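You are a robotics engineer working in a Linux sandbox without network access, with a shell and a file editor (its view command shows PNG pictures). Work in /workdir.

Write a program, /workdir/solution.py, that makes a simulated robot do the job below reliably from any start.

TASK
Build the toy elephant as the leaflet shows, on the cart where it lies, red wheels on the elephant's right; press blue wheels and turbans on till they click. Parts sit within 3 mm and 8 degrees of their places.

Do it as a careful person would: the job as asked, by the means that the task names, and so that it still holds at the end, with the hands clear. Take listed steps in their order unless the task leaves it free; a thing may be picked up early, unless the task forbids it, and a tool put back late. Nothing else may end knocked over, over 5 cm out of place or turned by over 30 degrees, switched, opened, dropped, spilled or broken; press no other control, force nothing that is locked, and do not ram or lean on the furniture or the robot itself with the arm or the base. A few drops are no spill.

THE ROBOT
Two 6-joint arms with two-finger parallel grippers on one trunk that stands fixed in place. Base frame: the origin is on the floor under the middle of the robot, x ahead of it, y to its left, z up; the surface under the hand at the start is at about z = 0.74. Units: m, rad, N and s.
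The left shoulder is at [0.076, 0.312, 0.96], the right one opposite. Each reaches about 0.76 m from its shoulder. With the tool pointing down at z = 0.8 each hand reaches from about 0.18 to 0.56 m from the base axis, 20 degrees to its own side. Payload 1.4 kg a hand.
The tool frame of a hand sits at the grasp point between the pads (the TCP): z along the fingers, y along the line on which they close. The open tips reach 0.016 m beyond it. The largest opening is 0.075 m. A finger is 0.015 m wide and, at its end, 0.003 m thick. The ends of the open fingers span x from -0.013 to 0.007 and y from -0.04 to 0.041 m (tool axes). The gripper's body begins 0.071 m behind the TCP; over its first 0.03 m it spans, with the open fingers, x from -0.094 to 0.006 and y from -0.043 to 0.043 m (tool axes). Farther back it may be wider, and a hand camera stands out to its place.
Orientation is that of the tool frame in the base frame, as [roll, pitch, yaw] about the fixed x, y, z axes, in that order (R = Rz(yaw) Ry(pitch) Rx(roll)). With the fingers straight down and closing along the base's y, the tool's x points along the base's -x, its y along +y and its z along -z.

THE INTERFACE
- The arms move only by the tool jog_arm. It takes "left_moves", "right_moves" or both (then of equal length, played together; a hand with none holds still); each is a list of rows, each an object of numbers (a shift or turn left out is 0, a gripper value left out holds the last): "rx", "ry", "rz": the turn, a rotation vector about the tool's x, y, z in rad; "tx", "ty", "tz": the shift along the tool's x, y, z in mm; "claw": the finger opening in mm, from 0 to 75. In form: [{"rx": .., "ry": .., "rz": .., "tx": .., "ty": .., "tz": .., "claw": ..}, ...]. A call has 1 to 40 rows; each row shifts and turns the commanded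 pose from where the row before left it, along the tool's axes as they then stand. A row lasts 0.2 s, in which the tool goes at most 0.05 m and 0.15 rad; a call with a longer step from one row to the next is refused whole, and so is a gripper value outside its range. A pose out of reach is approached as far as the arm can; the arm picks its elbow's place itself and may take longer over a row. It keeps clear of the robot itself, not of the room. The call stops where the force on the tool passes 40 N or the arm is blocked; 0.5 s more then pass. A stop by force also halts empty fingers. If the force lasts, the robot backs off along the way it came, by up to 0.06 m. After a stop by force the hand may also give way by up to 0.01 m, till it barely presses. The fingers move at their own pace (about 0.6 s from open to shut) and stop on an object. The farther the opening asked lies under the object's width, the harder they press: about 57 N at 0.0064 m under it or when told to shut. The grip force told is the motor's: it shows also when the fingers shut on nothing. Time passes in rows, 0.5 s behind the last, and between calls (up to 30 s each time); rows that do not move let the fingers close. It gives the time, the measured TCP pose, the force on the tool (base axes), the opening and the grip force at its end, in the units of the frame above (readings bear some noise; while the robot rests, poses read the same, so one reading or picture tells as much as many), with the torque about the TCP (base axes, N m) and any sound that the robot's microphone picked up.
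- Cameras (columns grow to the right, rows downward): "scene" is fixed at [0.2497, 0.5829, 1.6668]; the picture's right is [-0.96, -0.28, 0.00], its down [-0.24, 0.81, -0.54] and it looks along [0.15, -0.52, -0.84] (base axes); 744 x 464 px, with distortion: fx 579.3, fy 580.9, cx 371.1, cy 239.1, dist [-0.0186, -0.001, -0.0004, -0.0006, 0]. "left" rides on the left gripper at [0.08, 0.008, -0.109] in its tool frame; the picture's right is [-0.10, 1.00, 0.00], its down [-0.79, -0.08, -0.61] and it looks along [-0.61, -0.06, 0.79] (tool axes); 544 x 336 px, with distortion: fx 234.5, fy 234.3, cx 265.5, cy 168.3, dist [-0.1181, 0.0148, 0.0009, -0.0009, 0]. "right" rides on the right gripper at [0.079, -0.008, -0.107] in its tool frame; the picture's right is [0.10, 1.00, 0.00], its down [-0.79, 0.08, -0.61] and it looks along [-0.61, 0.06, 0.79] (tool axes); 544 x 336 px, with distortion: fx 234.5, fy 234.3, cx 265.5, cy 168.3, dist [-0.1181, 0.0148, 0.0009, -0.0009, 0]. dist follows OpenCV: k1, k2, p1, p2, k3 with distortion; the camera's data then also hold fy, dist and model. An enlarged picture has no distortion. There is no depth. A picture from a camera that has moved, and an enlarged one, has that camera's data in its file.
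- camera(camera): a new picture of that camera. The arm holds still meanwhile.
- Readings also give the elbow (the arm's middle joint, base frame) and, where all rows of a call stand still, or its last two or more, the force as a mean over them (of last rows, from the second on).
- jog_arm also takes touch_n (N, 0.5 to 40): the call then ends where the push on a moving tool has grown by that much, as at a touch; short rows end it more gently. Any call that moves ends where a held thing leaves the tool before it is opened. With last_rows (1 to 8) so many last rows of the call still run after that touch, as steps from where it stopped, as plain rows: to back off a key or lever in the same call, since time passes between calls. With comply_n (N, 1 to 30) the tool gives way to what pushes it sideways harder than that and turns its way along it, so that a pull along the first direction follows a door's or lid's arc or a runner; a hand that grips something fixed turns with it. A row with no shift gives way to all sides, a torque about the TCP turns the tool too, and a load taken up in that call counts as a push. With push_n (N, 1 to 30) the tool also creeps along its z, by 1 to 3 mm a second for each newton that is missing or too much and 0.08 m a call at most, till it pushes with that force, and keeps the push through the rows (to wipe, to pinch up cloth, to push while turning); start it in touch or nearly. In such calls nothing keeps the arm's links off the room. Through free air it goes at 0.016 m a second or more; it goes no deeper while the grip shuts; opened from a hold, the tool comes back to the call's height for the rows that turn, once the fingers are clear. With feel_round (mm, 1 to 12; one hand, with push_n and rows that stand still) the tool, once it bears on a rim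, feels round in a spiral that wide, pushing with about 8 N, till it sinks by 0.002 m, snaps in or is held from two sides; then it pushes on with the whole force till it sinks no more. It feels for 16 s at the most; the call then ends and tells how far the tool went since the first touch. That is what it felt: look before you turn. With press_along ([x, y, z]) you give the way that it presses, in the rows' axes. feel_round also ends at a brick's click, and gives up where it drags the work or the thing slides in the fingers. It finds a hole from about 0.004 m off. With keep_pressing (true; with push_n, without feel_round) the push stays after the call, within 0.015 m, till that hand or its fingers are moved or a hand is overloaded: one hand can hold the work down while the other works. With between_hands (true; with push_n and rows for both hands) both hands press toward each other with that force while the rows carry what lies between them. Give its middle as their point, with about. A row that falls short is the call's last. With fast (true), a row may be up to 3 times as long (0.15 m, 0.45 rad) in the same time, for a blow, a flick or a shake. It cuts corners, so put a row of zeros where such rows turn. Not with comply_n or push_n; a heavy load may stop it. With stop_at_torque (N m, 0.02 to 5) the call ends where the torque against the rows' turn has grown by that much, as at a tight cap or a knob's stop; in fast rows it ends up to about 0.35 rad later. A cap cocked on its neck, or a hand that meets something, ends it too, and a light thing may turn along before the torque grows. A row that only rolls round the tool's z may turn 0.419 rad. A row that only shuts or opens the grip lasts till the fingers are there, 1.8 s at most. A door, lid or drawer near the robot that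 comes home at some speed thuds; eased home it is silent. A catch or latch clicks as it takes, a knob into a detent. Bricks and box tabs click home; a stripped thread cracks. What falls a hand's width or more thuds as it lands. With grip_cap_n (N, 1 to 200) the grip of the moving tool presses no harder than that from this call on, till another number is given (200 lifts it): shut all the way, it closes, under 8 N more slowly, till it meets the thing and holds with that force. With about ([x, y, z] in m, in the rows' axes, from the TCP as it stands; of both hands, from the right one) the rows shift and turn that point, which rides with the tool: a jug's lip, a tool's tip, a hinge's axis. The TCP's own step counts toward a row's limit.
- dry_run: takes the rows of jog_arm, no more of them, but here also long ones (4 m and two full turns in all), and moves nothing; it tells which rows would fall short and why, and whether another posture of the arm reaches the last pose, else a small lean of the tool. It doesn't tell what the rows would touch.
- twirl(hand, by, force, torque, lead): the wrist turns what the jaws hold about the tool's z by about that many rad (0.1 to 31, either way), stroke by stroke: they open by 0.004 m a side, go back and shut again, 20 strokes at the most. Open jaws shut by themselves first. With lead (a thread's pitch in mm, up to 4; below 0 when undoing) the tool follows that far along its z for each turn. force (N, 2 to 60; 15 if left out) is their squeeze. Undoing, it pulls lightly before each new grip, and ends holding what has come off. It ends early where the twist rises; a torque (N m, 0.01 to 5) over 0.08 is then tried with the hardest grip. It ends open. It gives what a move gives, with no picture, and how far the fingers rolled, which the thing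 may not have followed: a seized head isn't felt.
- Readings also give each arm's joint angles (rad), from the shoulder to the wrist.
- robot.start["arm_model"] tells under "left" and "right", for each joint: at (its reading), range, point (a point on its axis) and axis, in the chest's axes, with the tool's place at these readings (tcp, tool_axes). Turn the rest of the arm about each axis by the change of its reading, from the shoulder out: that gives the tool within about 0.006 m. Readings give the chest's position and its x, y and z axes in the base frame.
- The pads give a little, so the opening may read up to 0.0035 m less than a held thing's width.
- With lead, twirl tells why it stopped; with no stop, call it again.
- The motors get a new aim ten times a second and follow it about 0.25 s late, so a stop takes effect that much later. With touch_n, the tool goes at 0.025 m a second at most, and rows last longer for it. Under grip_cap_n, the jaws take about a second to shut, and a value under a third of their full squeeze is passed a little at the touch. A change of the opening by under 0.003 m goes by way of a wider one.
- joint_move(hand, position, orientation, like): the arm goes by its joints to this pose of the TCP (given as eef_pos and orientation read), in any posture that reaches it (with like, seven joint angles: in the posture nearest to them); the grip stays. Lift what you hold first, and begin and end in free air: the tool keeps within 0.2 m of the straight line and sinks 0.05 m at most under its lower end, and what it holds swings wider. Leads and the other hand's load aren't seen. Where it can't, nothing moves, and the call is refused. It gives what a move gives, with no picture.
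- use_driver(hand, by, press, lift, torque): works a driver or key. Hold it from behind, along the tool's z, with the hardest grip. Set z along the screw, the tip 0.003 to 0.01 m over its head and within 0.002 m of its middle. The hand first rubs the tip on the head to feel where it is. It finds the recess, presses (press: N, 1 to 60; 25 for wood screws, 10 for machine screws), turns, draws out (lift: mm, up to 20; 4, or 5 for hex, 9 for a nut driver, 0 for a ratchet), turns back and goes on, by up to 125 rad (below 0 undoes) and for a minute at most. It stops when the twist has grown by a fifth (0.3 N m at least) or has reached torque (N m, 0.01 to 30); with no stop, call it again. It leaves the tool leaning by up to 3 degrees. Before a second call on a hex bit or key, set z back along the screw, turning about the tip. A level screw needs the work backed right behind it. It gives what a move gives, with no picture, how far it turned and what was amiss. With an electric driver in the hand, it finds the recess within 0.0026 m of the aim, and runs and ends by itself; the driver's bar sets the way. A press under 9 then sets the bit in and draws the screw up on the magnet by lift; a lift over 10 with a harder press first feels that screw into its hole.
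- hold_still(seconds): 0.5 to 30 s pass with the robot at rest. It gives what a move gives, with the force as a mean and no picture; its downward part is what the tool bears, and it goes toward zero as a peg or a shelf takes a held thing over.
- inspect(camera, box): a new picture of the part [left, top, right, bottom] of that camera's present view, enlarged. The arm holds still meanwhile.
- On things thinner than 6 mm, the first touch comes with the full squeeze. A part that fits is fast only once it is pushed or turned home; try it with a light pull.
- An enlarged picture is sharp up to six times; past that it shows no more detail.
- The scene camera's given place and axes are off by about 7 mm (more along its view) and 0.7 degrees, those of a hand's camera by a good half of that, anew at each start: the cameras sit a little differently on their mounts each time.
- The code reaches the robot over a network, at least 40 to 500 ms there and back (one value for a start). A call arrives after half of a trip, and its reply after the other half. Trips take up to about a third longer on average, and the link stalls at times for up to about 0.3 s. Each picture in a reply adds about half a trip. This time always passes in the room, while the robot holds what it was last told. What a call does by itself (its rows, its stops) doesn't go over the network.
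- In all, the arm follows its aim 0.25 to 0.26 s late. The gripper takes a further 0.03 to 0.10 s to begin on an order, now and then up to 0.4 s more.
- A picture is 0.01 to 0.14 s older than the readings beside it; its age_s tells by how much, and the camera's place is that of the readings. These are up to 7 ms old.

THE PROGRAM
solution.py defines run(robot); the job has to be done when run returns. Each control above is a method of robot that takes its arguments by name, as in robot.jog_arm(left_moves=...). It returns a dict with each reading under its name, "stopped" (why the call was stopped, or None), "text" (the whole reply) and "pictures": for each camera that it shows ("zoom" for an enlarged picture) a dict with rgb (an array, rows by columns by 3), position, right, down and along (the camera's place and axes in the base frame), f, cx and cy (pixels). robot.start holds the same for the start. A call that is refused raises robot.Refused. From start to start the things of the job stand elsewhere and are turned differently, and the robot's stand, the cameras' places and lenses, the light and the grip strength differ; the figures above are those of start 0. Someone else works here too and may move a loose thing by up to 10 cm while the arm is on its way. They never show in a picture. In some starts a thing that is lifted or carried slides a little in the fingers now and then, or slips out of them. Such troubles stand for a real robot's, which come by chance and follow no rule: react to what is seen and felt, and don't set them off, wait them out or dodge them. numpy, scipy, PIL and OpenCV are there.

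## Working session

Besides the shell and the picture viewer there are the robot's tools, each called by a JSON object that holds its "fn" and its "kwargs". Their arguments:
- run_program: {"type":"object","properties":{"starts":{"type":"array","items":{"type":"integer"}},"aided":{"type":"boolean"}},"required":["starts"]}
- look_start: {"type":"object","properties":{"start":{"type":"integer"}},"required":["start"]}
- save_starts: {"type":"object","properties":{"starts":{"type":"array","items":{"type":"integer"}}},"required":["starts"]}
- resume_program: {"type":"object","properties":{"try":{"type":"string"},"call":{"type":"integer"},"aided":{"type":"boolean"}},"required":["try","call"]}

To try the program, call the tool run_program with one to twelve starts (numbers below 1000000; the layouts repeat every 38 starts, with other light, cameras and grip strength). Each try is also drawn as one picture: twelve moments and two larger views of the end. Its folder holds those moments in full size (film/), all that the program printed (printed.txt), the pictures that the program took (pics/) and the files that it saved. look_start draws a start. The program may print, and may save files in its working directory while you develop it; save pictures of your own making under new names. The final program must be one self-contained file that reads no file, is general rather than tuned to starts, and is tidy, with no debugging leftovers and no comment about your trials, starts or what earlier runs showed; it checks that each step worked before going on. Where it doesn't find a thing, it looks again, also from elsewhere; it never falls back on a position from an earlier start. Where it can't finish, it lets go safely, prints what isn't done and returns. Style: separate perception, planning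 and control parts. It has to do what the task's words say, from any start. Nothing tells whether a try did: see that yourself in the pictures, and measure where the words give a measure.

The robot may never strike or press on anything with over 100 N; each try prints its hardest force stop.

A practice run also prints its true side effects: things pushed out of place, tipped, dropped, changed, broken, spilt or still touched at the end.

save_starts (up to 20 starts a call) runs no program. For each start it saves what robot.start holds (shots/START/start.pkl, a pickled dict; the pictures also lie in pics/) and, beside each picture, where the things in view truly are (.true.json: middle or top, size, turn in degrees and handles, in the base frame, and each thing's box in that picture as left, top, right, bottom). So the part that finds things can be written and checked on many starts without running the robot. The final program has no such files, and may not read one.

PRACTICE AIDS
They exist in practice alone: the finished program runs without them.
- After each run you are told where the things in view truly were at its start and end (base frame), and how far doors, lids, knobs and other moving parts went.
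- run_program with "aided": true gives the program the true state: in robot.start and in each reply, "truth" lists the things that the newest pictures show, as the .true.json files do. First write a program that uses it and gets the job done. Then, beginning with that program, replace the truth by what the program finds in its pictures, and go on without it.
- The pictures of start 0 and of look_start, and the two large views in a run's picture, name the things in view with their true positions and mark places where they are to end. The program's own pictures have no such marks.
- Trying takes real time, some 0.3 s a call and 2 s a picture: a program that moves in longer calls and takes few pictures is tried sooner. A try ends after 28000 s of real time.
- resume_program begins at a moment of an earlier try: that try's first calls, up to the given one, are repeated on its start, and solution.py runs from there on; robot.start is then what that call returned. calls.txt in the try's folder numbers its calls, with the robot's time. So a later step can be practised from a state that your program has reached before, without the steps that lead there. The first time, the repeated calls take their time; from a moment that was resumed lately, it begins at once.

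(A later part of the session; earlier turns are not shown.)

```bash
cd /workdir && cat src/g_plan.py
```

```text
# ======================================================================
# Planning: clearance, grips, regrasps, viewpoints and paths
# ======================================================================

JOINT_MARGIN, WIDE, TIGHT = 0.05, 150, 10
ESCAPES = [Z, *(rz(angle) @ unit(X + rise * Z) for angle in np.arange(0, 360, 45) * DEG for rise in (1, 0))]
REGRASP_COST, CLEARING_COST, BLINDNESS_COST = 3.0, 5.0, 1.5
PAD_POINTS = ((0, 7, 0), (0, 10.5, 0.25), (0, 13, 0.75), (-6, 7, 0.3))


def body_points(body):
    return np.vstack([apply(T, hull.samples) for shape, T in body for hull in shape])


def body_gaps(body, points, reach):
    """Each point's distance from a body of hulls, or `reach` if it is farther."""
    gaps = np.full(len(points), float(reach))
    hulls = [(hull, T) for shape, T in body for hull in shape]
    centres = np.array([T[:3, :3] @ hull.centre + T[:3, 3] for hull, T in hulls])
    limits = (np.array([hull.radius for hull, _ in hulls]) + reach) ** 2 - dot(centres, centres)
    for (hull, T), near in zip(hulls, dot(points, points) - 2 * centres @ points.T < limits[:, None]):
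        i = np.flatnonzero(near)
        if len(i):
            gaps[i] = np.minimum(gaps[i], hull.distance((points[i] - T[:3, 3]) @ T[:3, :3]) - hull.padding)
    return gaps


class Clutter:
    """What a hand has to keep clear of. Loose parts count apart, since they could be moved away.

    `helping` is the stance that the other hand will have meanwhile, if any.
    """

    def __init__(self, world, without=(), helping=None):
        without = [kin for part in without for kin in world.family(part)]
        things = [thing for thing in world.things() if thing not in without]
        clouds = [apply(thing.pose, thing.points) for thing in things]
        self.things, self.points = things, np.vstack(clouds)
        self.owners = np.repeat(np.arange(len(things)), [len(cloud) for cloud in clouds])
        self.loose = np.array([world.lies_loose(thing) for thing in things])[self.owners]
        self.to_bench, self.to_leaflet = inv(world.bench.pose), inv(world.leaflet.pose)
        self.busy = helping and helping.hand
        self.rival = helping and body_points(helping.hand.body(helping.tool, helping.opening))
        cells, self.cell_of = np.unique(np.round(self.points / 20) @ [1, 1e3, 1e6], return_index=True, return_inverse=True)[1:]
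        self.cells = 20 * np.round(self.points[cells] / 20)

    def room(self, body, reach):
        """The body's distance from the table, the leaflet, the neighbours' things and the robot itself."""
        points = body_points(body)
        local = apply(self.to_bench, points)
        zones = [zone.distance(local).min() for zone in NEIGHBOURS]
        zones.append(LEAFLET_STAND.distance(apply(self.to_leaflet, points)).min() - LEAFLET_STAND.padding)
        if self.busy:
            zones.append(body_gaps(body, self.rival, reach + 25).min() - 25)
        paddings = np.concatenate([np.full(len(hull.samples), hull.padding) for shape, _ in body for hull in shape])
        outer = np.concatenate([np.full(len(hull.samples), shape is not LINKS[0]) for shape, _ in body for hull in shape])
        both = np.vstack([points[outer], apply(body.misread, points[outer])])
        zones += [zone.distance(both[both[:, 0] < 220]).min(initial=reach) for zone in TRUNK]
        return min(reach, (local[:, 2] - paddings).min(), *zones)

    def near(self, body, reach):
        """Indices and distances of the points that may lie within reach of the body."""
        i = np.flatnonzero((body_gaps(body, self.cells, reach + 18) < reach + 18)[self.cell_of])
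        return i, body_gaps(body, self.points[i], reach)

    def gap(self, body, reach):
        return self.near(body, reach)[1].min(initial=self.room(body, reach))

    def judge(self, body):
        """The cost of the body's nearness to things, and the loose parts that are in its way."""
        i, gaps = self.near(body, 6)
        blocking = np.unique(self.owners[i[self.loose[i] & (gaps < 2.5)]])
        least = gaps[~np.isin(self.owners[i], blocking)].min(initial=self.room(body, 6))
        return np.inf if least < 0.8 else 2 * (1 - least / 6) ** 2, {self.things[k] for k in blocking}


class Grip:
    """The tool's pose in a part's frame, with the width that the fingers close on."""

    def __init__(self, T, width, cost=0.0):
        self.T, self.width, self.cost = T, width, cost


@cache
def grips(kind):
    """All ways to hold a kind of part, short of those that follow from its symmetry."""
    found = []
    for point, closing, width, cost in kind.pinches:
        on_axis = kind.round and not np.any(point[:2])
        angles = np.arange(0, 360, 5 if kind is WHEEL else 10) * DEG
        for flip, angle, (x, z, weakness) in product((1,) if on_axis else (1, -1), angles, PAD_POINTS):
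            T = pose(point, pointing(flip * closing) @ rz(angle) @ rx(np.pi / 2)) @ pose((-x, 0, -z))
            body = [(shape, T @ pose(side * (width / 2 + 1) * Y)) for side, shape in FINGERS.items()]
            if body_gaps([*body, (PALM, T)], kind.points, 2).min() > 0.5:
                found.append(Grip(T, width, cost + weakness))
    return found


def strain(hand, tools):
    """The cost of holding the tool at each of these poses: near a joint's limit, or leaning."""
    margin = hand.margin(tools)
    lean = np.arccos(np.clip(-tools[..., 2, 2], -1, 1))
    cost = 1.5 * np.clip(1 - margin / 0.3, 0, 1) ** 2 + 0.8 * lean ** 2 + tools[..., 2, 1] ** 2
    return np.where(margin < JOINT_MARGIN, np.inf, cost)


class Stance:
    """A hand at a part's place. `lead_in` leads from there to where the hand waits with the part, and
    `lead_out` to where it waits without it; the fingers are `opening` apart on the way.
    The hand is `askew` if its fingers have to turn the part as they close."""

    def __init__(self, cost, hand=None, grip=None, tool=None, opening=0, lead_in=None, lead_out=None, blockers=()):
        self.cost, self.hand, self.grip, self.tool, self.opening = cost, hand, grip, tool, opening
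        self.lead_in, self.lead_out, self.blockers, self.askew = lead_in, lead_out, blockers, False

    def tools(self):
        return [self.tool, shifted(self.tool, self.lead_in), shifted(self.tool, self.lead_out)]


class Place:
    """A pose at which a part may be taken or left; a site of the toy if `site` is given."""

    def __init__(self, kind, T, clutter, site=None):
        self.kind, self.clutter, self.site, self.stances = kind, clutter, site, {}
        self.T = T if site is None else T @ pose(-site.short * site.way)
        self.lead_in = 25 * Z if site is None else (site.short - site.depth - 12) * T[:3, :3] @ site.way
        self.variants, self.extras = self.T @ kind.symmetries, np.zeros(len(kind.symmetries))

    def let_yield(self):
        """Also allows the poses into which closing fingers would turn a flat part that lies here."""
        if not self.kind.round:
            racked = self.kind is EARS and self.T[2, 2] > 0.9
            axis, pivot, step = (self.T[:3, 0], 40 * Z, 6) if racked else (Z, self.kind.centre, 11)
            counts = np.arange(-3, 4)
            self.extras = np.repeat(1.5 * np.abs(counts), len(self.variants))
            self.variants = np.vstack([turn(n * step * DEG * axis, apply(self.T, pivot)) @ self.variants for n in counts])
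        return self

    def options(self, hand, held):
        """For each of these grips' poses and each variant of the part's pose: the tool's pose and its least cost."""
        tools = self.variants @ held[:, None]
        costs = np.full(tools.shape[:2], np.inf)
        heights = self.clutter.to_bench[2] @ tools
        above = (heights[..., :3] @ HAND_EXTREMES.T).min(-1) + heights[..., 3] > 0.8
        if hand is not self.clutter.busy:
            costs[above] = np.maximum(strain(hand, tools[above]), strain(hand, shifted(tools[above], self.lead_in)))
        return tools, costs + self.extras

    def stance(self, hand, grip):
        if (hand, grip) in self.stances:
            return self.stances[hand, grip]
        (tools,), (costs,) = self.options(hand, grip.T[None])
        best, fruitless = Stance(np.inf), 0
        for i in np.argsort(costs):
            if costs[i] + 0.15 * (1 + fruitless) >= best.cost:
                break
            stance = self.examine(hand, grip, tools[i], costs[i], best.cost)
            stance.askew = self.extras[i] > 0
            best, fruitless = (stance, 0) if stance.cost < best.cost else (best, fruitless + 1)
        self.stances[hand, grip] = best
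        return best

    def examine(self, hand, grip, tool, least, most=np.inf):
        """The best stance with the tool at this pose, if it can cost less than `most`."""
        best = Stance(np.inf)
        if self.clutter.judge(hand.body(tool, grip.width + 5))[0] + least >= most:
            return best
        least += BLINDNESS_COST * (self.clutter.gap(Body([(SIGHT, tool)]), 1) <= 0)
        for spare, narrowness in ((18, 0), (32, 0.1), (10, 0.2), (5, 0.4)):
            opening, cost = min(grip.width + spare, 75), least + narrowness * (1 if self.site else 3)
            if cost >= min(most, best.cost):
                break
            nearness, blockers = self.clutter.judge(hand.body(tool, opening))
            if cost + nearness + CLEARING_COST * len(blockers) >= min(most, best.cost):
                continue
            upward = unit(Z - tool[:3, 1] * tool[2, 1] - 0.01 * tool[:3, 2])
            for way in (upward, -tool[:3, 2]):
                lead_out = self.way_out(hand, tool, opening, way)
                if lead_out is None:
                    continue
                passed = [self.clutter.judge(hand.body(shifted(tool, share * lead), opening))
                          for lead in (self.lead_in, lead_out) for share in (0.4, 1)]
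                crowd = blockers.union(*(others for _, others in passed))
                total = cost + max(nearness, *(c for c, _ in passed)) + CLEARING_COST * len(crowd)
                if total < best.cost:
                    best = Stance(total, hand, grip, tool, opening, self.lead_in, lead_out, crowd)
                if total < cost + nearness + 0.3:
                    break
        return best

    def intruders(self):
        """The loose parts that lie in the way of the part itself as it goes in."""
        poses = [shifted(self.T, share * self.lead_in) for share in evenly(-0.2, 1, 15 / norm(self.lead_in))]
        poses += [shifted(poses[-1], height * Z) for height in (20, 40)]
        return set().union(*(self.clutter.judge(Body([(self.kind.hulls, T)]))[1] for T in poses))

    def way_out(self, hand, tool, opening, way):
        """The shift along this way that takes the open hand clear of the part, or None."""
        own = apply(self.T, self.kind.points)
        length = np.clip(((own - apply(tool, 16 * Z)) @ way).max() + 14, 25, 60)
        for _ in range(3):
            if hand.margin(shifted(tool, length * way)) > 0.02:
                clear = all(body_gaps(hand.body(shifted(tool, d * way), opening)[:3], own, 2).min() > 1
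                            for d in evenly(0, length, 12))
                return length * way if clear else None
            length -= 4
        return None


class Transfer:
    """The next carry of a part: how to take it, and how and where to leave it."""

    def __init__(self, part, cost, take, leave, place):
        self.part, self.cost, self.take, self.leave, self.place = part, cost, take, leave, place
        self.blockers = [*take.blockers, *leave.blockers]


class Route:
    """A hand's way to a goal: the straight shift `leaving`, a `path` of joint angles with the fingers `opening` apart,
    and the straight shift `arriving`."""

    def __init__(self, leaving, path, opening, arriving):
        self.leaving, self.path, self.opening, self.arriving = leaving, path, opening, arriving


class Passage:
    """A way through free air between two poses. It keeps `room` from everything, and less only near its ends."""

    def __init__(self, hand, opening, clutter, poses, room):
        self.hand, self.opening, self.clutter, self.room = hand, opening, clutter, room
        self.sweep, self.ends = hand.kinematics.sweep, [hand.joints(T) for T in poses]
        self.end_rooms = [self.clearance(q) - 1 for q in self.ends]

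    def clearance(self, q):
        return self.clutter.gap(self.hand.body(self.hand.tool_at(q), self.opening, laden=True), 35)

    def needed(self, q):
        return min(self.room, *(room + self.room * max(self.sweep(q, end) - 20, 0) / 80
                                for end, room in zip(self.ends, self.end_rooms)))

    def passable(self, a, b):
        share, length = 0.0, self.sweep(a, b) + 1e-6
        while share < 1:
            q = a + share * (b - a)
            room = self.clearance(q)
            if room < self.needed(q):
                return False
            share += max(0.8 * room, 5) / length
        return True

    def corners(self, retreat):
        """The joint angles to pass between the ends, or None if there is no way, not even by the pose `retreat`."""
        hand = self.hand
        if self.passable(*self.ends):
            return []
        detours = [shifted(hand.tool_at(q), shift) for q in np.linspace(*self.ends, 3)
                   for shift in product((0, -90, 50), (0, 90, -90), (25, 60, 110, 170, 240))]
        nodes = hand.kinematics.limited(hand.joints(np.array([retreat, *detours])), JOINT_MARGIN)
        nodes = self.ends + [q for q in nodes if self.clearance(q) >= self.needed(q)]
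        lengths, checked = np.array([[self.sweep(a, b) + 10 if i < j else 0 for j, b in enumerate(nodes)]
                                     for i, a in enumerate(nodes)]), set()
        while True:
            onward, route = dijkstra(lengths, directed=False, indices=1, return_predecessors=True)[1], [0]
            if onward[0] < 0:
                return None
            while route[-1] != 1:
                route.append(onward[route[-1]])
            for i, j in pairwise(route):
                if (i, j) not in checked and not self.passable(nodes[i], nodes[j]):
                    lengths[i, j] = lengths[j, i] = 0
                    break
                checked.add((i, j))
            else:
                return [nodes[i] for i in route[1:-1]]


class Planner:
    def __init__(self, world):
        self.world = world

    def free_room(self, clutter, height):
        """A map of the spare area in cells of 4 mm: the distance from all things and from the lanes to the axles."""
        x, y = np.meshgrid(*(np.arange(low, high + 1, 4) for low, high in SPARE_AREA.T))
        free = np.pad(np.ones(np.subtract(x.shape, 2), np.uint8), 1)
        cells = np.round((apply(clutter.to_bench, clutter.points)[:, :2] - SPARE_AREA[0]) / 4).astype(int)
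        free[tuple(np.clip(cells[:, ::-1], 0, np.subtract(x.shape, 1)).T)] = 0
        floor = apply(clutter.to_leaflet @ self.world.bench.pose, np.c_[x.ravel(), y.ravel(), np.ones(x.size)])
        free[LEAFLET_STAND.distance(floor).reshape(x.shape) < 15] = 0
        if not all(self.world.part_at(site) for site in SITES if site.kind is WHEEL):
            free[(np.abs(x) < 135) & (np.abs(y - 20) < 120 + height)] = 0
        return 4 * cv2.distanceTransform(free, cv2.DIST_L2, 5)

    def spare_places(self, part, clutter, rests, least=0):
        """Free places on the table, `least` or more from the part: near it, near either arm, and where both reach."""
        bench, kind, places = self.world.bench.pose, part.kind, []
        grid = np.array(list(product(*(np.arange(low, high, 14) for low, high in SPARE_AREA.T), [0])), float)
        spots = apply(bench, grid)
        away = [np.abs(np.linalg.norm(spots[:, :2] - hand.kinematics.base[:2], axis=1) - 340)
                for hand in self.world.hands.values()]
        near = np.linalg.norm((spots - part.centre)[:, :2], axis=1)
        aims = np.array([*away, np.max(away, 0), np.max(away, 0) + 0.5 * near, np.min(away, 0) + near])
        aims += 3 * np.clip(270 - spots[:, 0], 0, None)
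        for rest, period in rests:
            points = apply(rest, kind.points)
            height, footprint = points[:, 2].max(), 8 * np.unique(np.round(points[:, :2] / 8), axis=0)
            free = self.free_room(clutter, height)
            for yaw in np.arange(0, period - 0.01, 30 * DEG):
                room = lookup(free, (grid[:, None, :2] + footprint @ rz(yaw)[:2, :2].T - SPARE_AREA[0]) / 4).min(1)
                cramped = np.where((room > 14) & (near >= least), np.clip(35 + 0.4 * height - room, 0, None), np.inf)
                chosen = np.unique(np.argmin(aims + 5 * cramped, 1))
                places += [Place(kind, pose(spots[i], rz(yaw)) @ rest, clutter) for i in chosen if np.isfinite(cramped[i])]
        return places

    def next_carry(self, site, backing, shun=()):
        """The next carry toward filling a site: of a part that belongs there, or of one that lies in the way."""
        world, kind, goal = self.world, site.kind, self.world.goal(site)
        spare = [part for part in world.parts if part.kind is kind and part.known and part.site is None]
        awry = [part for part in spare if norm(part.centre - apply(goal, kind.centre)) < kind.radius]
        blockers = [*Place(kind, goal, Clutter(world, awry), site).intruders(), *(backing.blockers if backing else ())]
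        helping = backing if site.clicks else None
        options = [] if blockers else [self.transfer(part, site, shun, helping) for part in awry or spare]
        for _ in range(4):
            options += [self.clearing(part) for part in blockers]
            best = min(filter(None, options), key=lambda transfer: transfer.cost, default=None)
            if best is None or not best.blockers:
                return best
            options, blockers = [], best.blockers
        return None

    def amend(self, transfer):
        """The stance at a carry's end for the part as it sits in the hand, or None."""
        part, planned, place = transfer.part, transfer.leave, transfer.place
        hand, grip = planned.hand, Grip(inv(part.T), planned.grip.width)
        tool = part.kind.nearest(place.T, planned.tool @ part.T) @ grip.T
        if apart(tool, planned.tool) < 2.5:
            return Stance(planned.cost, hand, grip, tool, planned.opening, planned.lead_in, planned.lead_out)
        stance = place.stance(hand, grip)
        return stance if stance.hand and not stance.blockers else None

    def refuge(self, hand, width):
        """A carry that sets the part in a hand down somewhere free, or None."""
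        world, part = self.world, hand.held
        clutter, grip = Clutter(world, [part]), Grip(inv(part.T), width)
        places = self.racks(part, clutter) + self.spare_places(part, clutter, part.kind.rests)
        rated = [(place.options(hand, grip.T[None])[1].min() + (place.T[2, :3] @ part.kind.rests[0][0][2, :3] < 0.9), place)
                 for place in places]
        for cost, place in sorted(rated, key=lambda item: item[0])[:40]:
            stance = place.stance(hand, grip)
            if stance.cost < cost + 2.5:
                return Transfer(part, stance.cost, stance, stance, place)
        return None

    def racks(self, part, clutter):
        return [Place(part.kind, self.world.bench.pose @ T, clutter) for T in self.world.free_racks(part.kind)]

    def transfer(self, part, site, shun=(), helping=None):
        """The first carry of the cheapest way to bring a part to a site, or None."""
        world, kind, clutter = self.world, part.kind, Clutter(self.world, [part])
        ends = [Place(kind, part.pose, clutter).let_yield(), Place(kind, world.goal(site), Clutter(world, [part], helping), site)]
        racks, best = self.racks(part, clutter), self.cheapest(part, ends, shun)
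        for rests, bearable in ((kind.rests[:1], 1.5 + REGRASP_COST), (kind.rests, 30)):
            if best is None or best.cost - CLEARING_COST * len(best.blockers) > bearable:
                best = self.cheapest(part, ends + racks + self.spare_places(part, clutter, rests), shun) or best
        return best

    def clearing(self, part):
        """A carry that takes a part out of the way, or None."""
        clutter = Clutter(self.world, [part])
        spares = self.spare_places(part, clutter, [part.kind.rest_like(part.pose)], 60)
        here = Place(part.kind, part.pose, clutter).let_yield()
        return self.cheapest(part, [here, *spares], (), len(spares)) if spares else None

    def cheapest(self, part, places, shun, goals=1):
        """A lazy shortest path of carries from the first place to one of the next `goals` places."""
        hands, ways = list(self.world.hands.values()), grips(part.kind)
        holds = list(product(hands, ways))
        held = np.array([grip.T for grip in ways])
        costs = np.array([np.concatenate([place.options(hand, held)[1].min(1) for hand in hands]) for place in places])
        tolls = np.array([REGRASP_COST + grip.cost + sum(
            hand is stance.hand and apart(grip.T, stance.grip.T) < 12 for stance in shun)
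            for hand, grip in holds])
        best, slack = None, 0.2
        for _ in range(400):
            chain, total = self.shortest(costs, tolls, goals)
            if chain is None or (best and best.cost + REGRASP_COST < total + slack):
                break
            stances = [places[place].stance(*holds[hold]) for place, hold in chain]
            for stance, link in zip(stances, chain):
                total, costs[link] = total + stance.cost - costs[link], stance.cost
            if total - REGRASP_COST < (best.cost if best else np.inf):
                best = Transfer(part, total - REGRASP_COST, stances[0], stances[1], places[chain[1][0]])
            slack += 0.02 if best else 0
        return best

    @staticmethod
    def shortest(costs, tolls, goals):
        """The (place, hold) pairs along the cheapest chain of up to four carries, and its cost."""
        reached, chains = np.r_[0, np.full(len(costs) - 1, np.inf)], {0: []}
        fresh = np.array([0])
        for _ in range(4):
            taking = reached[fresh, None] + costs[fresh]
            leaving = taking.min(0) + tolls + costs
            sources, holds, totals = fresh[taking.argmin(0)], leaving.argmin(1), leaving.min(1)
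            fresh = np.flatnonzero(totals < reached)
            chains.update({i: chains[sources[holds[i]]] + [(sources[holds[i]], holds[i]), (i, holds[i])] for i in fresh})
            reached = np.minimum(reached, totals)
            if not len(fresh) or reached[1:1 + goals].min() < reached[fresh].min() + REGRASP_COST:
                break
        goal = 1 + int(reached[1:1 + goals].argmin())
        return chains.get(goal), reached[goal]

    def backing(self, site):
        """A stance with the left hand's shut fingertips on the middle of the red wheel of an axle that is home."""
        hand, T, best = self.world.hands["left"], self.world.goal(site), Stance(np.inf)
        clutter = Clutter(self.world, [self.world.part_at(site)])
        fingers = np.vstack([hull.corners for shape in FINGERS.values() for hull in shape[:1]])
        touches = []
        for slant, roll in product(np.array([32, 40, 48]) * DEG, np.arange(0, 360, 15) * DEG):
            R = ry(np.pi / 2 - slant) @ rz(roll)
            corners = fingers @ R.T
            if fingers[corners[:, 2].argmax(), 2] > 13:
                touches.append(pose(-6.5 * Z - corners[corners[:, 2] > corners[:, 2].max() - 0.3].mean(0), R))
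        tools = ((T @ AXLE.symmetries) @ np.array(touches)[:, None]).reshape(-1, 4, 4)
        costs = strain(hand, tools) + 3 * np.abs(tools[:, :3, 0] @ T[:3, 2])
        lead = -(site.short + 12) * T[:3, 2]
        for i in np.argsort(costs)[:150]:
            if costs[i] < best.cost:
                verdicts = [clutter.judge(hand.body(shifted(tools[i], shift), 0)) for shift in (0 * lead, lead)]
                blockers = verdicts[0][1] | verdicts[1][1]
                cost = costs[i] + verdicts[0][0] + verdicts[1][0] + CLEARING_COST * len(blockers)
                if cost < best.cost:
                    best = Stance(cost, hand, Grip(inv(T) @ tools[i], 0), tools[i], 0, lead, lead, blockers)
        return best if best.hand else None

    def viewpoint(self, hand, point, elevation, distance, across=None, skip=0, bulk=18):
        """A tool pose from which the hand's camera sees a point, if possible at right angles to `across`.

        It keeps clear of the other hand's work, and passes over the `skip` best directions.
        What lies within `bulk` of the point doesn't count as hiding it.
        """
        world, other, tools, costs = self.world, self.world.other(hand), [], []
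        screens = [(frame.shape, frame.pose) for frame in (*world.things(), *world.screens, other, *other.fingers, *other.links)]
        for azimuth, raised in product(np.arange(0, 360, 20) * DEG, (0, 15, -15)):
            out = rz(azimuth) @ ry(-(elevation + raised) * DEG) @ X
            if Stage(None, pose(point + distance * out), screens).depths(-out[None])[0] < distance - bulk:
                continue
            cost = abs(raised) / 30 + (0 if across is None else 3 * (out @ across) ** 2)
            for farther, roll, nod in product((0, 60, 140), np.arange(0, 360, 45) * DEG, (-21, -8, 6)):
                tools.append(pose(point + (distance + farther) * out, tool_axes(-out, Z + 0.01 * X) @ rz(roll) @ rx(nod * DEG)))
                costs.append(cost + farther / 150 + abs(nod + (21 if bulk < WIDE else 8)) / 80)
        tools = np.reshape(tools, (-1, 4, 4)) @ inv(hand.camera.T)
        costs = np.array(costs) + 0.3 * strain(hand, tools)
        clutter, passed = Clutter(world, [hand.held]), []
        rival = np.vstack([body_points(other.body(T, other.opening, laden=True))
                           for T in (other.pose, *(other.engaged.tools() if other.engaged else ()))])
        for i in np.argsort(costs)[:np.isfinite(costs).sum()][:600]:
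            sight, body = unit(point - apply(tools[i], hand.camera.T[:3, 3])), hand.body(tools[i], hand.opening)
            if any(sight @ earlier > 0.85 for earlier in passed):
                continue
            if clutter.gap(body, 25) >= 25 and body_gaps(body, rival, 55).min() >= 55:
                if len(passed) == skip:
                    return tools[i]
                passed.append(sight)
        return None

    def route(self, hand, goal, opening):
        """A route from where a hand is, clear of everything, to a tool pose and an opening; or None."""
        other = self.world.other(hand)
        clutter = Clutter(self.world, [hand.held], Stance(0, other, None, other.pose, other.opening))
        leaving, waiting = self.escape(hand, hand.pose, hand.opening, clutter), self.escape(hand, goal, opening, clutter)
        ends = shifted(hand.pose, leaving), shifted(goal, waiting)
        passages = [Passage(hand, width, clutter, ends, room) for room in (20, 9, 5) for width in {opening, hand.opening}]
        for passage in sorted(passages, key=lambda passage: -min(4, *passage.end_rooms)):
            corners = passage.corners(self.rest_pose(hand)) if passage.end_rooms[1] > -1 else None
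            if corners is not None:
                return Route(leaving, [*corners, hand.exact_joints(ends[1])], passage.opening, -waiting)
        return None

    @staticmethod
    def escape(hand, T, opening, clutter):
        """The straight shift that best gains room from a tight pose, without losing any on the way."""
        def room(shift):
            return clutter.gap(hand.body(shifted(T, shift), opening, laden=True), 2 * TIGHT)

        first, margin = room(0 * Z), min(hand.margin(T) - 0.005, JOINT_MARGIN)
        best, best_shift = first, 0 * Z
        for way in (-T[:3, 2], *ESCAPES) if first < TIGHT else ():
            most, toll = first, 0
            for shift in np.outer(np.arange(6, 140, 6), way):
                here = room(shift)
                most, toll = max(most, here), toll + 0.6 + 0.1 * max(TIGHT - here, 0)
                if here < most - 1 or hand.margin(shifted(T, shift)) < margin or 4 * TIGHT - toll <= best:
                    break
                merit = here + 2 * TIGHT * (here > TIGHT) - toll
                if merit > best:
                    best, best_shift = merit, shift
        return best_shift

    def room_below(self, hand):
        clutter = Clutter(self.world, [hand.held])
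        return next(drop for drop in range(0, 1000, 3)
                    if clutter.gap(hand.body(shifted(hand.pose, -drop * Z), hand.opening, laden=True), 4) < 3)

    def nears_other(self, hand, tools, opening, least):
        other = self.world.other(hand)
        rival = body_points(other.body(other.pose, other.opening, laden=True))
        return any(body_gaps(hand.body(T, opening, laden=True), rival, least).min() < least for T in tools)

    @staticmethod
    def rest_pose(hand):
        """High and out to the side, clear of the work and of the other arm."""
        outward = rz(SIDE[hand.name] * 55 * DEG) @ X
        return pose(hand.kinematics.base + 270 * outward + 60 * Z, tool_axes(0.3 * outward - Z, -outward))
```

```bash
cd /workdir && cat src/f_world.py
```

```text
# ======================================================================
# Perception: the hands, the cameras and the parts, and how to find them
# ======================================================================

SEEN = 0.48
ON_TABLE = variances((1, 1, 0.05), (0.1, 0.1, 3))
SLIGHTLY, GUESSED = variances(0.15, 0.2), variances(0.5, 1)


def camera_pose(data):
    u, _, v = np.linalg.svd(np.column_stack([data["right"], data["down"], data["along"]]))
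    return pose(1000 * np.array(data["position"]), u @ v)


def tool_reading(reply, hand):
    return pose(1000 * np.array(reply[hand + "_eef_pos"]),
                Rotation.from_euler("xyz", reply[hand + "_orientation"]).as_matrix())


class Body(list):
    """(shape, pose) pairs; `misread` takes them to where the robot's own readings put them."""

    def __init__(self, pieces, misread=pose()):
        super().__init__(pieces)
        self.misread = misread


class Camera(Frame):
    def __init__(self, robot, name, belief, T, covariance, parent=None):
        super().__init__(belief, T, covariance, parent)
        self.robot, self.name = robot, name
        self.first = Picture(robot.start["pictures"][name], self)

    def shoot(self):
        return Picture(self.robot.camera(camera=self.name)["pictures"][self.name], self)

    def box(self, point, radius):
        """The part of the view that holds this ball, or None if it lies outside."""
        seen, size = apply(inv(self.pose), point), self.first.size
        middle = self.first.project(seen)
        if seen[2] < 30 or not self.first.contains(middle):
            return None
        half = np.clip(radius * self.first.focal[0] / seen[2] / size[1], 1 / 12, 1 / 2) * size
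        middle = np.clip(middle, half, size - half)
        return [int(round(v)) for v in (*(middle - half), *(middle + half))]

    def zoom(self, point, radius):
        box = self.box(point, radius)
        return box and Picture(self.robot.inspect(camera=self.name, box=box)["pictures"]["zoom"], self)


class Hand(Frame):
    """The true tool frame of an arm, with all that rides on it; `engaged` is its stance while it is close to the work."""

    def __init__(self, robot, name, belief):
        self.name, self.kinematics = name, Kinematics(name)
        self.linkage = Linkage(belief, self.kinematics)
        super().__init__(belief, pose((0.4, 0, -1)), variances(0.4, 0.1), self.linkage, hand_shape(SIDE[name]))
        mount = inv(tool_reading(robot.start, name)) @ camera_pose(robot.start["pictures"][name])
        self.camera = Camera(robot, name, belief, mount, variances(3.2, 0.25), self)
        self.fingers = [Fixed(pose(), self, shape) for shape in FINGERS.values()]
        self.links = [Fixed(pose(), None, shape) for shape in LINKS]
        self.opening, self.held, self.engaged = 75.0, None, None

    def read(self, q, sense, opening):
        self.linkage.read(q, sense)
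        self.opening = opening
        for finger, side in zip(self.fingers, FINGERS):
            finger.T = pose(side * opening / 2 * Y)
        for link, T in zip(self.links, self.link_poses(q)):
            link.T = T

    def joints(self, T):
        """About what the joints read when the tool is truly at this pose, or at each of these."""
        errors = self.linkage.errors
        return self.kinematics.inverse(inv(self.linkage.base(errors)) @ T @ inv(self.T)) - errors[:6]

    def exact_joints(self, T):
        q, linkage = self.joints(T), self.linkage
        return q + linkage.errors[:6] - linkage.bend(linkage.errors, self.kinematics.gravity(q)) - linkage.slack

    def tool_at(self, q):
        errors = self.linkage.errors
        return self.linkage.base(errors) @ self.kinematics.forward(q + errors[:6]) @ self.T

    def margin(self, T):
        return self.kinematics.margin(self.joints(T))

    def link_poses(self, q):
        errors = self.linkage.errors
        base, (_, points, axes) = self.linkage.base(errors), self.kinematics.chain(q + errors[:6])
        return [base @ pose(a, tool_axes(b - a, axes[1])) for a, b in zip(points[1:4], points[2:5])]

    def body(self, T, opening, laden=False):
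        """The fingers, the hand, the arm's links and, if `laden`, the held part, with the tool at T."""
        q = self.joints(T)
        fingers = [(shape, T @ pose(side * opening / 2 * Y)) for side, shape in FINGERS.items()]
        load = [(self.held.kind.hulls, T @ self.held.T)] if laden and self.held else []
        return Body([*fingers, (self.shape, T), *zip(LINKS, self.link_poses(q)), *load], self.kinematics.forward(q) @ inv(T))


class Holder(Fixed):
    def __init__(self, bench, shape):
        super().__init__(pose(), bench, shape)
        self.points = surface_points(shape, 4)


class Part(Frame):
    def __init__(self, belief, kind, parent, T=None, covariance=ON_TABLE):
        super().__init__(belief, pose() if T is None else T, covariance, parent, kind.shape)
        self.kind, self.points, self.known, self.site = kind, kind.points, T is not None, None

    @property
    def centre(self):
        return apply(self.pose, self.kind.centre)


class World:
    """All that is believed about the room. The frame `bench` carries the holders and whatever lies on the table."""

    def __init__(self, robot):
        belief = self.belief = Belief()
        self.hands = {name: Hand(robot, name, belief) for name in HANDS}
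        self.scene = Camera(robot, "scene", belief, camera_pose(robot.start["pictures"]["scene"]), variances(7, 0.6))
        self.bench = Frame(belief, pose(), variances(0, 0))
        self.holders = [Holder(self.bench, shape) for shape in holder_shapes()]
        self.cart = Part(belief, CART, self.bench, pose(), variances((0.5, 0.5, 0.05), (0.05, 0.05, 0.4)))
        self.parts = [Part(belief, kind, self.bench, T, variances((0.5, 0.5, 0.2), 0.7)) for kind, T in RACKED]
        self.parts += [Part(belief, kind, self.bench) for kind in LOOSE_KINDS]
        self.leaflet = Frame(belief, pose((220, -10, 0)), variances((25, 60, 1), (0, 0.3, 5)), self.bench, [LEAFLET])
        self.screens = [self.leaflet, Fixed(pose(), None, TRUNK)]

    def things(self):
        roots = [part for part in (self.cart, *self.parts) if part.known and part.site is None]
        return [*self.holders, *(kin for part in roots for kin in self.family(part))]

    def present(self):
        arms = [frame for hand in self.hands.values() for frame in (hand, *hand.fingers, *hand.links)]
        return [*self.things(), *self.screens, *arms]

    def other(self, hand):
        return next(other for other in self.hands.values() if other is not hand)

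    def part_at(self, site):
        """The part that fills a site; the cart is the base of all, and what has clicked goes with its base."""
        if site is None:
            return self.cart
        base = self.part_at(site.base)
        return next((part for part in self.parts if part.parent is base and (part.site is site or site.clicks)), None)

    def unfit(self, part):
        """Counts a part as a spare one again."""
        part.hand_to(self.bench, 4 * SLIGHTLY)
        part.site = None

    def lose(self, part):
        """Counts a part as missing, and with it all that merely stood on it."""
        for child in self.parts:
            if child.parent is part and not child.site.clicks:
                self.lose(child)
        self.unfit(part)
        part.known = False

    def lies_loose(self, thing):
        return thing in self.parts and thing.parent is self.bench and thing.kind in LOOSE_KINDS

    def free_racks(self, kind):
        return [T for racked, T in RACKED if racked is kind and all(
            norm(gap(part.pose, self.bench.pose @ T)[:3]) > 30
            for part in self.parts if part.known and part.parent is self.bench)]

    def goal(self, site):
        """Where the part of a site belongs, as the toy stands now."""
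        base = self.part_at(site.base)
        return (self.goal(site.base) if base is None else base.pose) @ site.T

    def stage(self, picture):
        stage = Stage(picture, picture.mount.pose, [(frame.shape, frame.pose) for frame in self.present()])
        if picture.gain is None:
            stage.expose()
        return stage

    def in_sight(self, camera, part):
        """The share of a part that a camera should see."""
        if camera.box(part.centre, 1) is None:
            return 0.0
        points, present = part.kind.points, self.present()
        rays = unit(apply(part.pose, points[::len(points) // 40]) - camera.pose[:3, 3])
        stage = Stage(None, camera.pose, [(frame.shape, frame.pose) for frame in present])
        return float(np.mean(stage.cast(rays)[0] == present.index(part)))

    def family(self, part):
        """A part with all that has been fitted to it."""
        return [part, *(kin for child in self.parts if child.parent is part for kin in self.family(child))]

    def fit(self, pictures, sought=()):
        """Fits all known things; the sought ones may be well off, and are searched for in the first picture."""
        things = self.things()
        steady = [thing for thing in things if thing not in sought and not isinstance(thing.parent, Hand)]
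        searches = [(picture, steady) for picture in pictures] + [(pictures[0], sought)]
        return self.belief.fit(pictures, self.present(), things, searches)

    def observe(self, pictures):
        fit = self.fit(pictures)
        if any(o.support > SEEN and len(o.points) > 25 for _, o, _ in fit.views):
            self.belief.adopt(fit)
        return fit

    def trial(self, part, pictures, stray, guess=None):
        """A fit that allows the part this much more covariance, around a guessed pose if one is given."""
        prior, T = self.belief.P.copy(), part.T
        part.loosen(stray)
        part.T = T if guess is None else guess
        fit = self.fit(pictures, self.family(part))
        fit.x[part.slots] = gap(nudged(part.T, fit.x[part.slots]), T)
        self.belief.P, part.T = prior, T
        return fit

    def follow(self, part, pictures, strays, guesses=()):
        """Refits a part, allowing it the least of these covariances that explains the pictures; is it there?

        Other guesses of its pose are tried first, and each picture that dissents gets its turn to lead the search.
        """
        if not pictures:
            return False
        family = self.family(part)

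        def better(fit, rival):
            return rival if rival.accord(*family) > fit.accord(*family) + 0.02 else fit

        trials = [self.trial(part, pictures, GUESSED, T) for T in guesses if apart(T, part.T) > 2.5]
        best = reduce(better, trials + [self.trial(part, pictures, stray) for stray in strays])
        for outline in best.outlines(part):
            if outline.picture is not pictures[0] and outline.support < SEEN and len(outline.points) > 12:
                reordered = sorted(pictures, key=lambda picture: picture is not outline.picture)
                best = better(best, self.trial(part, reordered, strays[-1]))
        if best.best_support(part) < SEEN:
            return False
        self.belief.adopt(best)
        return True

    def find_bench(self, picture):
        """Searches a picture for the cart and the racks around it."""
        spots, rated = np.array(list(product(np.arange(-50, 50, 8), repeat=2))), []
        for middle in product(np.arange(300, 601, 100), np.arange(-200, 301, 100)):
            self.bench.put(pose((*middle, TABLE)), variances(0, 0), None)
            picture.gain = None
            outlines = self.stage(picture).outlines(range(len(self.things()))).values()
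            steps = np.c_[spots, np.zeros((len(spots), 4))]
            scores = sum((o.rate(steps, o.T[:3, 3], 2 + 3 * o.scale, 30) for o in outlines), np.zeros(len(steps)))
            rated.append((scores.max(), *(middle + spots[scores.argmax()])))
        for _, x, y in sorted(rated, reverse=True)[:3]:
            self.bench.put(pose((x, y, TABLE)), variances((12, 12, 1), (0.1, 0.1, 2)), None)
            picture.gain = None
            fit = self.fit([picture])
            if fit.support(*self.things()) > SEEN and fit.count(*self.things()) > 150:
                self.belief.adopt(fit)
                return True
        return False

    def align(self, frames, picture):
        """Searches a picture for frames that move as one, and refits them alone; were they found?"""
        fit = self.belief.fit([picture], self.present(), frames, [(picture, frames)])
        if fit.support(*frames) > SEEN:
            self.belief.adopt(fit)
        return fit.support(*frames) > SEEN

    def patches(self, picture, kind):
        """Patches of a kind's paint that no known thing explains: (place on the bench, rays), likeliest first."""
        stage, eye = self.stage(picture), picture.mount.pose[:3, 3]
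        tint = np.max([picture.tinted(paint) for paint in kind.paints], 0)
        rows, columns = np.nonzero(tint)
        rays = picture.sight(np.c_[columns, rows])
        height = apply(self.bench.pose @ kind.rests[0][0], kind.centre)[2]
        distances = (height - eye[2]) / np.minimum(rays[:, 2], -0.01)
        spots = apply(inv(self.bench.pose), eye + rays * distances[:, None])[:, :2]
        free = ((WORK_AREA[0] < spots) & (spots < WORK_AREA[1])).all(1)
        free[free] = stage.cast(rays[free])[0] < 0
        mask = np.zeros(tint.shape, np.uint8)
        mask[rows[free], columns[free]] = 1
        mask &= cv2.blur(mask.astype(np.float32), (3, 3)) > 0.5
        labels = (cv2.connectedComponents(cv2.dilate(mask, np.ones((5, 5))))[1] * mask)[rows, columns]
        found = []
        for label in np.flatnonzero(np.bincount(labels, minlength=1)[1:] >= 8) + 1:
            i = np.flatnonzero(labels == label)
            size = norm(distances[i]) / picture.focal[0] / kind.radius
            if 0.2 < size < 3.5:
                thin, long = np.linalg.eigvalsh(np.cov(rows[i], columns[i])) + 0.1
                merit = 3 * tint[rows[i], columns[i]].mean() - abs(np.log(size)) - 0.3 * np.log(long / thin)
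                found.append((merit, spots[i].mean(0), rays[i[::len(i) // 60 + 1]]))
        return [(spot, rays) for _, spot, rays in sorted(found, key=lambda item: -item[0])]

    def guesses(self, part, picture, spot, rests):
        """Poses on the bench near a spot in which the part would best fit a picture, with their scores."""
        self.stage(picture)
        kind, bench, rated = part.kind, self.bench.pose, []
        near = [(thing.shape, thing.pose) for thing in self.present()]
        reach = 3 + 0.2 * kind.radius
        for rest, period in rests:
            for yaw in np.arange(0, period - 0.01, 22.5 * DEG):
                T = bench @ pose((*spot, 0), rz(yaw)) @ rest
                outline = Stage(picture, picture.mount.pose, [(part.shape, T), *near]).outlines([0], 80).get(0)
                if outline is not None and len(outline.points) > 25:
                    pivot = apply(T, kind.centre)
                    spin = 10 if period > 1 else 0
                    step, score = best_nudge([outline], pivot, variances((reach, reach, 0), (0, 0, spin)), 120)
                    rated.append((score, inv(bench) @ shifted(turn(step[3:], pivot) @ T, step[:3])))
        return sorted(rated, key=lambda item: -item[0])

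    def find(self, part, picture, rests, most=4):
        """Looks for a part in a wide picture, and makes sure of it in an enlarged one."""
        camera, kind = picture.mount, part.kind
        part.known = False
        for spot, rays in self.patches(picture, kind)[:most]:
            close = camera.zoom(apply(self.bench.pose @ pose((*spot, 0)) @ rests[0][0], kind.centre), kind.radius + 20)
            tried = []
            for score, T in self.guesses(part, close, spot, rests)[:3] if close else ():
                if score > 0.2:
                    part.put(T, 4 * ON_TABLE, self.bench)
                    part.known = True
                    if np.mean(self.stage(picture).cast(rays)[0] >= 0) > 0.55:
                        tried.append((self.fit([close]), T))
                    part.known = False
            fit, T = max(tried, key=lambda item: item[0].best_support(part), default=(None, None))
            if fit is not None and fit.best_support(part) > SEEN:
                part.put(T, 4 * ON_TABLE, self.bench)
                part.known = True
                self.belief.adopt(fit)
                return True
        return False
```

```bash
cd /workdir && cat src/h_control.py src/i_lookout.py
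```

```text
# ======================================================================
# Control: the soft arms, moved by the belief
# ======================================================================

class Setback(Exception):
    """A step went wrong, and may be tried again."""


class Arm:
    """Turns joint targets into rows. Rows only shift the motors' aim, so that aim is tracked here.

    The aim leads the joints by their friction and by what they give under a load, and the tool by a learnt offset.
    """

    STIFFNESS = np.array([80, 80, 80, 10, 10, 10]) * 1e3
    FRICTION, LOAD_FRICTION = np.array([0.15, 0.11, 0.15, 0.22, 0.26, 0.24]) * DEG, 0.027 * DEG
    REVERSAL, MOST_OFFSET = 0.25 * DEG, np.repeat([15, 3 * DEG], 3)

    def __init__(self, hand, reply):
        self.hand, self.kinematics = hand, hand.kinematics
        self.sense, self.give = np.zeros(6), np.zeros(6)
        self.read(reply)
        self.restart()

    def read(self, reply):
        self.q = self.latest = self.kinematics.inverse(tool_reading(reply, self.hand.name))
        self.urge = np.zeros(6)
        self.hand.read(self.q, self.sense, 1000 * reply[self.hand.name + "_gripper_width"])

    def restart(self):
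        """Takes the aim from where the arm is, when rows were cut short."""
        self.aim, self.expected = self.kinematics.forward(self.q + self.give), self.q
        self.offset, self.lessons = np.zeros(6), 0

    def learn(self, gain, blocked=(0, 0, 0)):
        """Adds a share of the last move's miss to the offset, except along a direction that may be blocked."""
        self.lessons += 1
        miss = gap(self.kinematics.forward(self.expected), self.kinematics.forward(self.q))
        miss[:3] -= np.multiply(blocked, miss[:3] @ blocked)
        self.offset = np.clip(self.offset + max(gain, 0.8 / self.lessons) * miss, -self.MOST_OFFSET, self.MOST_OFFSET)

    def give_under(self, q, force):
        """How far the joints give when the tool bears the held part and pushes with this force."""
        wrench, part = np.r_[force, 0.0, 0.0, 0.0], self.hand.held
        if part:
            lever = self.kinematics.forward(q)[:3, :3] @ apply(part.T, part.kind.centre)
            wrench += part.kind.weight * np.r_[Z, np.cross(lever, Z)]
        return wrench @ self.kinematics.jacobian(q) / self.STIFFNESS

    def rows(self, targets, force=(0, 0, 0)):
        """Rows through these joint targets, while the tool's push changes evenly to `force`.

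        The robot rounds each row to 0.1 mm and 0.01 degrees.
        """
        targets = self.kinematics.limited(np.array(targets), 0.005)
        gives = np.linspace(self.give, self.give_under(targets[-1], force), len(targets) + 1)
        friction = self.FRICTION + self.LOAD_FRICTION * np.abs(self.kinematics.gravity(targets[-1]))
        rows = []
        for q, self.give in zip(targets, gives[1:]):
            self.sense, self.urge = np.clip([self.sense, self.urge] + (q - self.latest) / self.REVERSAL, -1, 1)
            self.expected = self.latest = q
            aim = self.kinematics.forward(self.kinematics.limited(q + friction * self.urge + self.give, 0.002))
            start, step = self.aim, gap(nudged(aim, self.offset), self.aim)
            count = int(max(norm(step[:3]) / 45, norm(step[3:]) / 0.14)) + 1
            for share in np.arange(1, count + 1) / count:
                local = inv(self.aim) @ nudged(start, share * step)
                shift, spin = local[:3, 3].round(1), (rotvec(local[:3, :3]) / DEG).round(2) * DEG
                self.aim = self.aim @ pose(shift, rot(spin))
                rows.append(dict(zip(("tx", "ty", "tz", "rx", "ry", "rz"), map(float, (*shift, *spin)))))
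        return rows


class Drive:
    """Moves the hands to true poses, and listens for clicks."""

    def __init__(self, robot, world):
        self.robot, self.reply, self.clicks = robot, robot.start, 0
        self.arms = {hand: Arm(hand, robot.start) for hand in world.hands.values()}

    def play(self, moves, **options):
        """Plays {hand: rows} together."""
        length = max(map(len, moves.values()))
        for first in range(0, length, 40):
            rows = {hand.name + "_moves": (rows + [{}] * (length - len(rows)))[first:first + 40]
                    for hand, rows in moves.items()}
            try:
                reply = self.reply = self.robot.jog_arm(**rows, **options)
            except self.robot.Refused as refusal:
                reply = dict(self.reply, heard=None, stopped=f"a move was refused ({refusal})")
            self.clicks += any(sound in str(reply.get("heard")) for sound in ("click", "snap"))
            for arm in self.arms.values():
                arm.read(reply)
            if reply["stopped"] or "out of reach" in reply["text"]:
                for hand in self.arms if reply["stopped"] else moves:
                    if hand in moves and "left the tool" in str(reply["stopped"]):
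                        self.arms[hand].give = np.zeros(6)
                    self.arms[hand].restart()
                raise Setback(reply["stopped"] or "the arm fell short")

    def move(self, hand, targets, force=(0, 0, 0)):
        self.play({hand: self.arms[hand].rows(targets, force)})

    def run(self, hand, path):
        """Runs along joint angles through free air, slowly at both ends."""
        arm = self.arms[hand]
        corners = np.array([arm.expected, *path])
        marks = np.cumsum([0] + [arm.kinematics.sweep(a, b) + 1e-6 for a, b in pairwise(corners)])
        stops = [0]
        while stops[-1] < marks[-1]:
            stops.append(stops[-1] + min(6 + 0.5 * stops[-1], 4 + 0.3 * (marks[-1] - stops[-1]), 30 if hand.held else 45))
        self.move(hand, np.column_stack([np.interp(stops[1:], marks, angles) for angles in corners.T]))
        arm.learn(0.15)

    def slide(self, hand, start, end, pace=5):
        """Moves along a straight line, by `pace` in each row."""
        step = gap(end, start)
        shares = evenly(0, 1, pace / (norm(step[:3]) + 60 * norm(step[3:]) + 1e-6))[1:]
        self.move(hand, [hand.exact_joints(nudged(start, share * step)) for share in shares])

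    def settle(self, hand, T, tolerance, point=(0, 0, 7), loose=(0, 0, 0)):
        """Goes to a pose in free air till a point of the tool is within tolerance, or thrice that along `loose`.

        Every move scatters a little, so the tolerance grows from one try to the next.
        """
        arm = self.arms[hand]
        offset = arm.offset
        for attempt in range(10):
            miss = apply(T, point) - apply(hand.pose, point)
            if norm(miss) > (4 + 14 * 0.7 ** attempt if attempt else 80):
                arm.offset = offset
                raise Setback("the hand doesn't get to its pose")
            close = norm(miss - np.multiply(loose, miss @ loose) * 2 / 3) < (1 + 0.2 * attempt) * tolerance
            if close and norm(gap(T, hand.pose)[3:]) < DEG:
                return
            self.slide(hand, hand.pose, T)
            arm.learn(0.3)

    def push(self, pushes, rows=3):
        """Holds each hand at a pose while it pushes with a force: {hand: (pose, force)}."""
        self.play({hand: self.arms[hand].rows([hand.exact_joints(T)] * rows, force) for hand, (T, force) in pushes.items()})

    def relax(self, *hands):
        """Lets the hands rest where they are, pushing on nothing."""
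        rows = 2 + int(max(np.abs(self.arms[hand].give).max() for hand in hands) / 0.03)
        self.push({hand: (hand.pose, (0, 0, 0)) for hand in hands}, rows)

    def grip(self, hand, opening, force=200):
        self.play({hand: [{"claw": float(np.clip(opening, 0, 75))}, {}]}, grip_cap_n=force)


# ======================================================================
# Control: getting about, and looking
# ======================================================================

class Mover:
    """Takes a hand along planned paths, and the other one out of its way."""

    def __init__(self, world, planner, drive):
        self.world, self.planner, self.drive = world, planner, drive

    def go(self, hand, T, opening=None):
        """Goes to a pose and an opening; was there a way?"""
        drive, opening = self.drive, hand.opening if opening is None else opening
        route = self.planner.route(hand, T, opening)
        if route is None:
            return False
        if route.leaving.any():
            drive.slide(hand, hand.pose, shifted(hand.pose, route.leaving))
        self.open(hand, route.opening)
        drive.run(hand, route.path)
        self.open(hand, opening)
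        if route.arriving.any():
            drive.settle(hand, shifted(T, -route.arriving), 2)
            drive.slide(hand, shifted(T, -route.arriving), T)
        return True

    def open(self, hand, opening):
        if abs(opening - hand.opening) > 1:
            self.drive.grip(hand, opening)

    def park(self, hand):
        rest = self.planner.rest_pose(hand)
        return not hand.engaged and (norm(gap(rest, hand.pose)[:3]) < 20 or self.go(hand, rest))

    def make_room(self, hand, tools):
        if self.planner.nears_other(hand, tools, 75, 50):
            self.park(self.world.other(hand))

    def travel(self, hand, T, opening=None):
        if not self.go(hand, T, opening) and not (self.park(self.world.other(hand)) and self.go(hand, T, opening)):
            raise Setback("no clear path")


class Lookout:
    """Chooses and takes the pictures."""

    def __init__(self, world, planner, mover):
        self.world, self.planner, self.mover = world, planner, mover

    def close_ups(self, part, point=None, radius=None):
        """Enlarged pictures of a part from the cameras that see it, the best view first."""
        world = self.world
        point, radius = part.centre if point is None else point, radius or part.kind.radius + 18
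        cameras = [world.scene, *(hand.camera for hand in world.hands.values())]
        shares = {camera: world.in_sight(camera, part) for camera in cameras}
        cameras.sort(key=lambda camera: -shares[camera] / np.sqrt(norm(camera.pose[:3, 3] - point)))
        return [picture for camera in cameras if shares[camera] > 0.2 and (picture := camera.zoom(point, radius))]

    def view(self, hand, point, elevation, distance, **wishes):
        """Takes a hand to where its camera sees a point; did it get there?"""
        T = self.planner.viewpoint(hand, point, elevation, distance, **wishes)
        return T is not None and self.mover.go(hand, T)

    def survey(self):
        """Finds the cart, the errors of the cameras and arms, and the parts."""
        world = self.world
        found = world.find_bench(world.scene.first)
        for hand in world.hands.values():
            self.mover.drive.run(hand, [hand.joints(self.planner.rest_pose(hand))])
        if not found and not world.find_bench(world.scene.shoot()):
            raise Setback("the cart isn't to be seen")
        world.observe([world.scene.shoot(), world.scene.zoom(world.cart.centre, 110)])
        picture = world.scene.shoot()
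        self.spot(picture, usual=True)
        placed = world.align([world.leaflet], picture)
        for hand in world.hands.values():
            for aside, distance in ((60, 400), (180, 330)):
                if self.view(hand, world.cart.centre + SIDE[hand.name] * aside * Y, 65, distance, bulk=WIDE):
                    picture = hand.camera.shoot()
                    world.observe([picture])
                    self.spot(picture, usual=True)
                    placed = placed or world.align([world.leaflet], picture)
            world.align(hand.fingers, hand.camera.zoom(hand.pose[:3, 3], 25 + hand.opening / 3))
            self.mover.park(hand)
        self.search()

    def spot(self, picture, usual):
        """Looks in one picture for all the missing parts; are they all found now?"""
        absent = set()
        for part in self.world.parts:
            if not part.known and part.kind not in absent:
                if not self.world.find(part, picture, part.kind.rests[:1 if usual else None]):
                    absent.add(part.kind)
        return not absent

    def views(self, part, point=None, radius=None):
        """Yields pictures of a part: from where the cameras are, and then from one place after another."""
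        world = self.world
        yield self.close_ups(part, point, radius)
        hands = [hand for hand in world.hands.values() if not (hand.held or hand.engaged)]
        for skip, hand in product(range(2), sorted(hands, key=lambda hand: norm(hand.kinematics.base - part.centre))):
            if world.other(hand) in hands:
                self.mover.park(world.other(hand))
            if self.view(hand, part.centre, 45, 200 + part.kind.radius, skip=skip, bulk=part.kind.radius):
                yield self.close_ups(part, point, radius) + [hand.camera.shoot()]

    def recall(self, part):
        """Looks for a missing part in its rack."""
        for T in self.world.free_racks(part.kind):
            part.put(T, ON_TABLE, self.world.bench)
            part.known = True
            part.known = self.world.follow(part, self.close_ups(part), (SLIGHTLY,))
            if part.known:
                return

    def search(self):
        """Looks for the missing parts from one place after another."""
        world = self.world
        if all(part.known for part in world.parts):
            return
        for hand in world.hands.values():
            self.mover.park(hand)
        for part in world.parts:
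            if not part.known:
                self.recall(part)
        if self.spot(world.scene.shoot(), usual=False):
            return
        for hand in world.hands.values():
            for x, y in product((-110, 130), (60, 260)):
                if self.view(hand, apply(world.bench.pose, (x, SIDE[hand.name] * y, 20)), 70, 330, bulk=WIDE):
                    picture = hand.camera.shoot()
                    world.observe([picture])
                    if self.spot(picture, usual=False):
                        return
            self.mover.park(hand)

    def refresh(self):
        """Makes sure that the loose parts still lie where they did, and finds those that don't."""
        world = self.world
        fit = world.fit([world.scene.shoot()])
        for part in filter(world.lies_loose, world.things()):
            if fit.best_support(part) < SEEN and world.in_sight(world.scene, part) > 0.7:
                part.known = world.follow(part, self.close_ups(part), (ON_TABLE, 25 * ON_TABLE))
        self.search()
```

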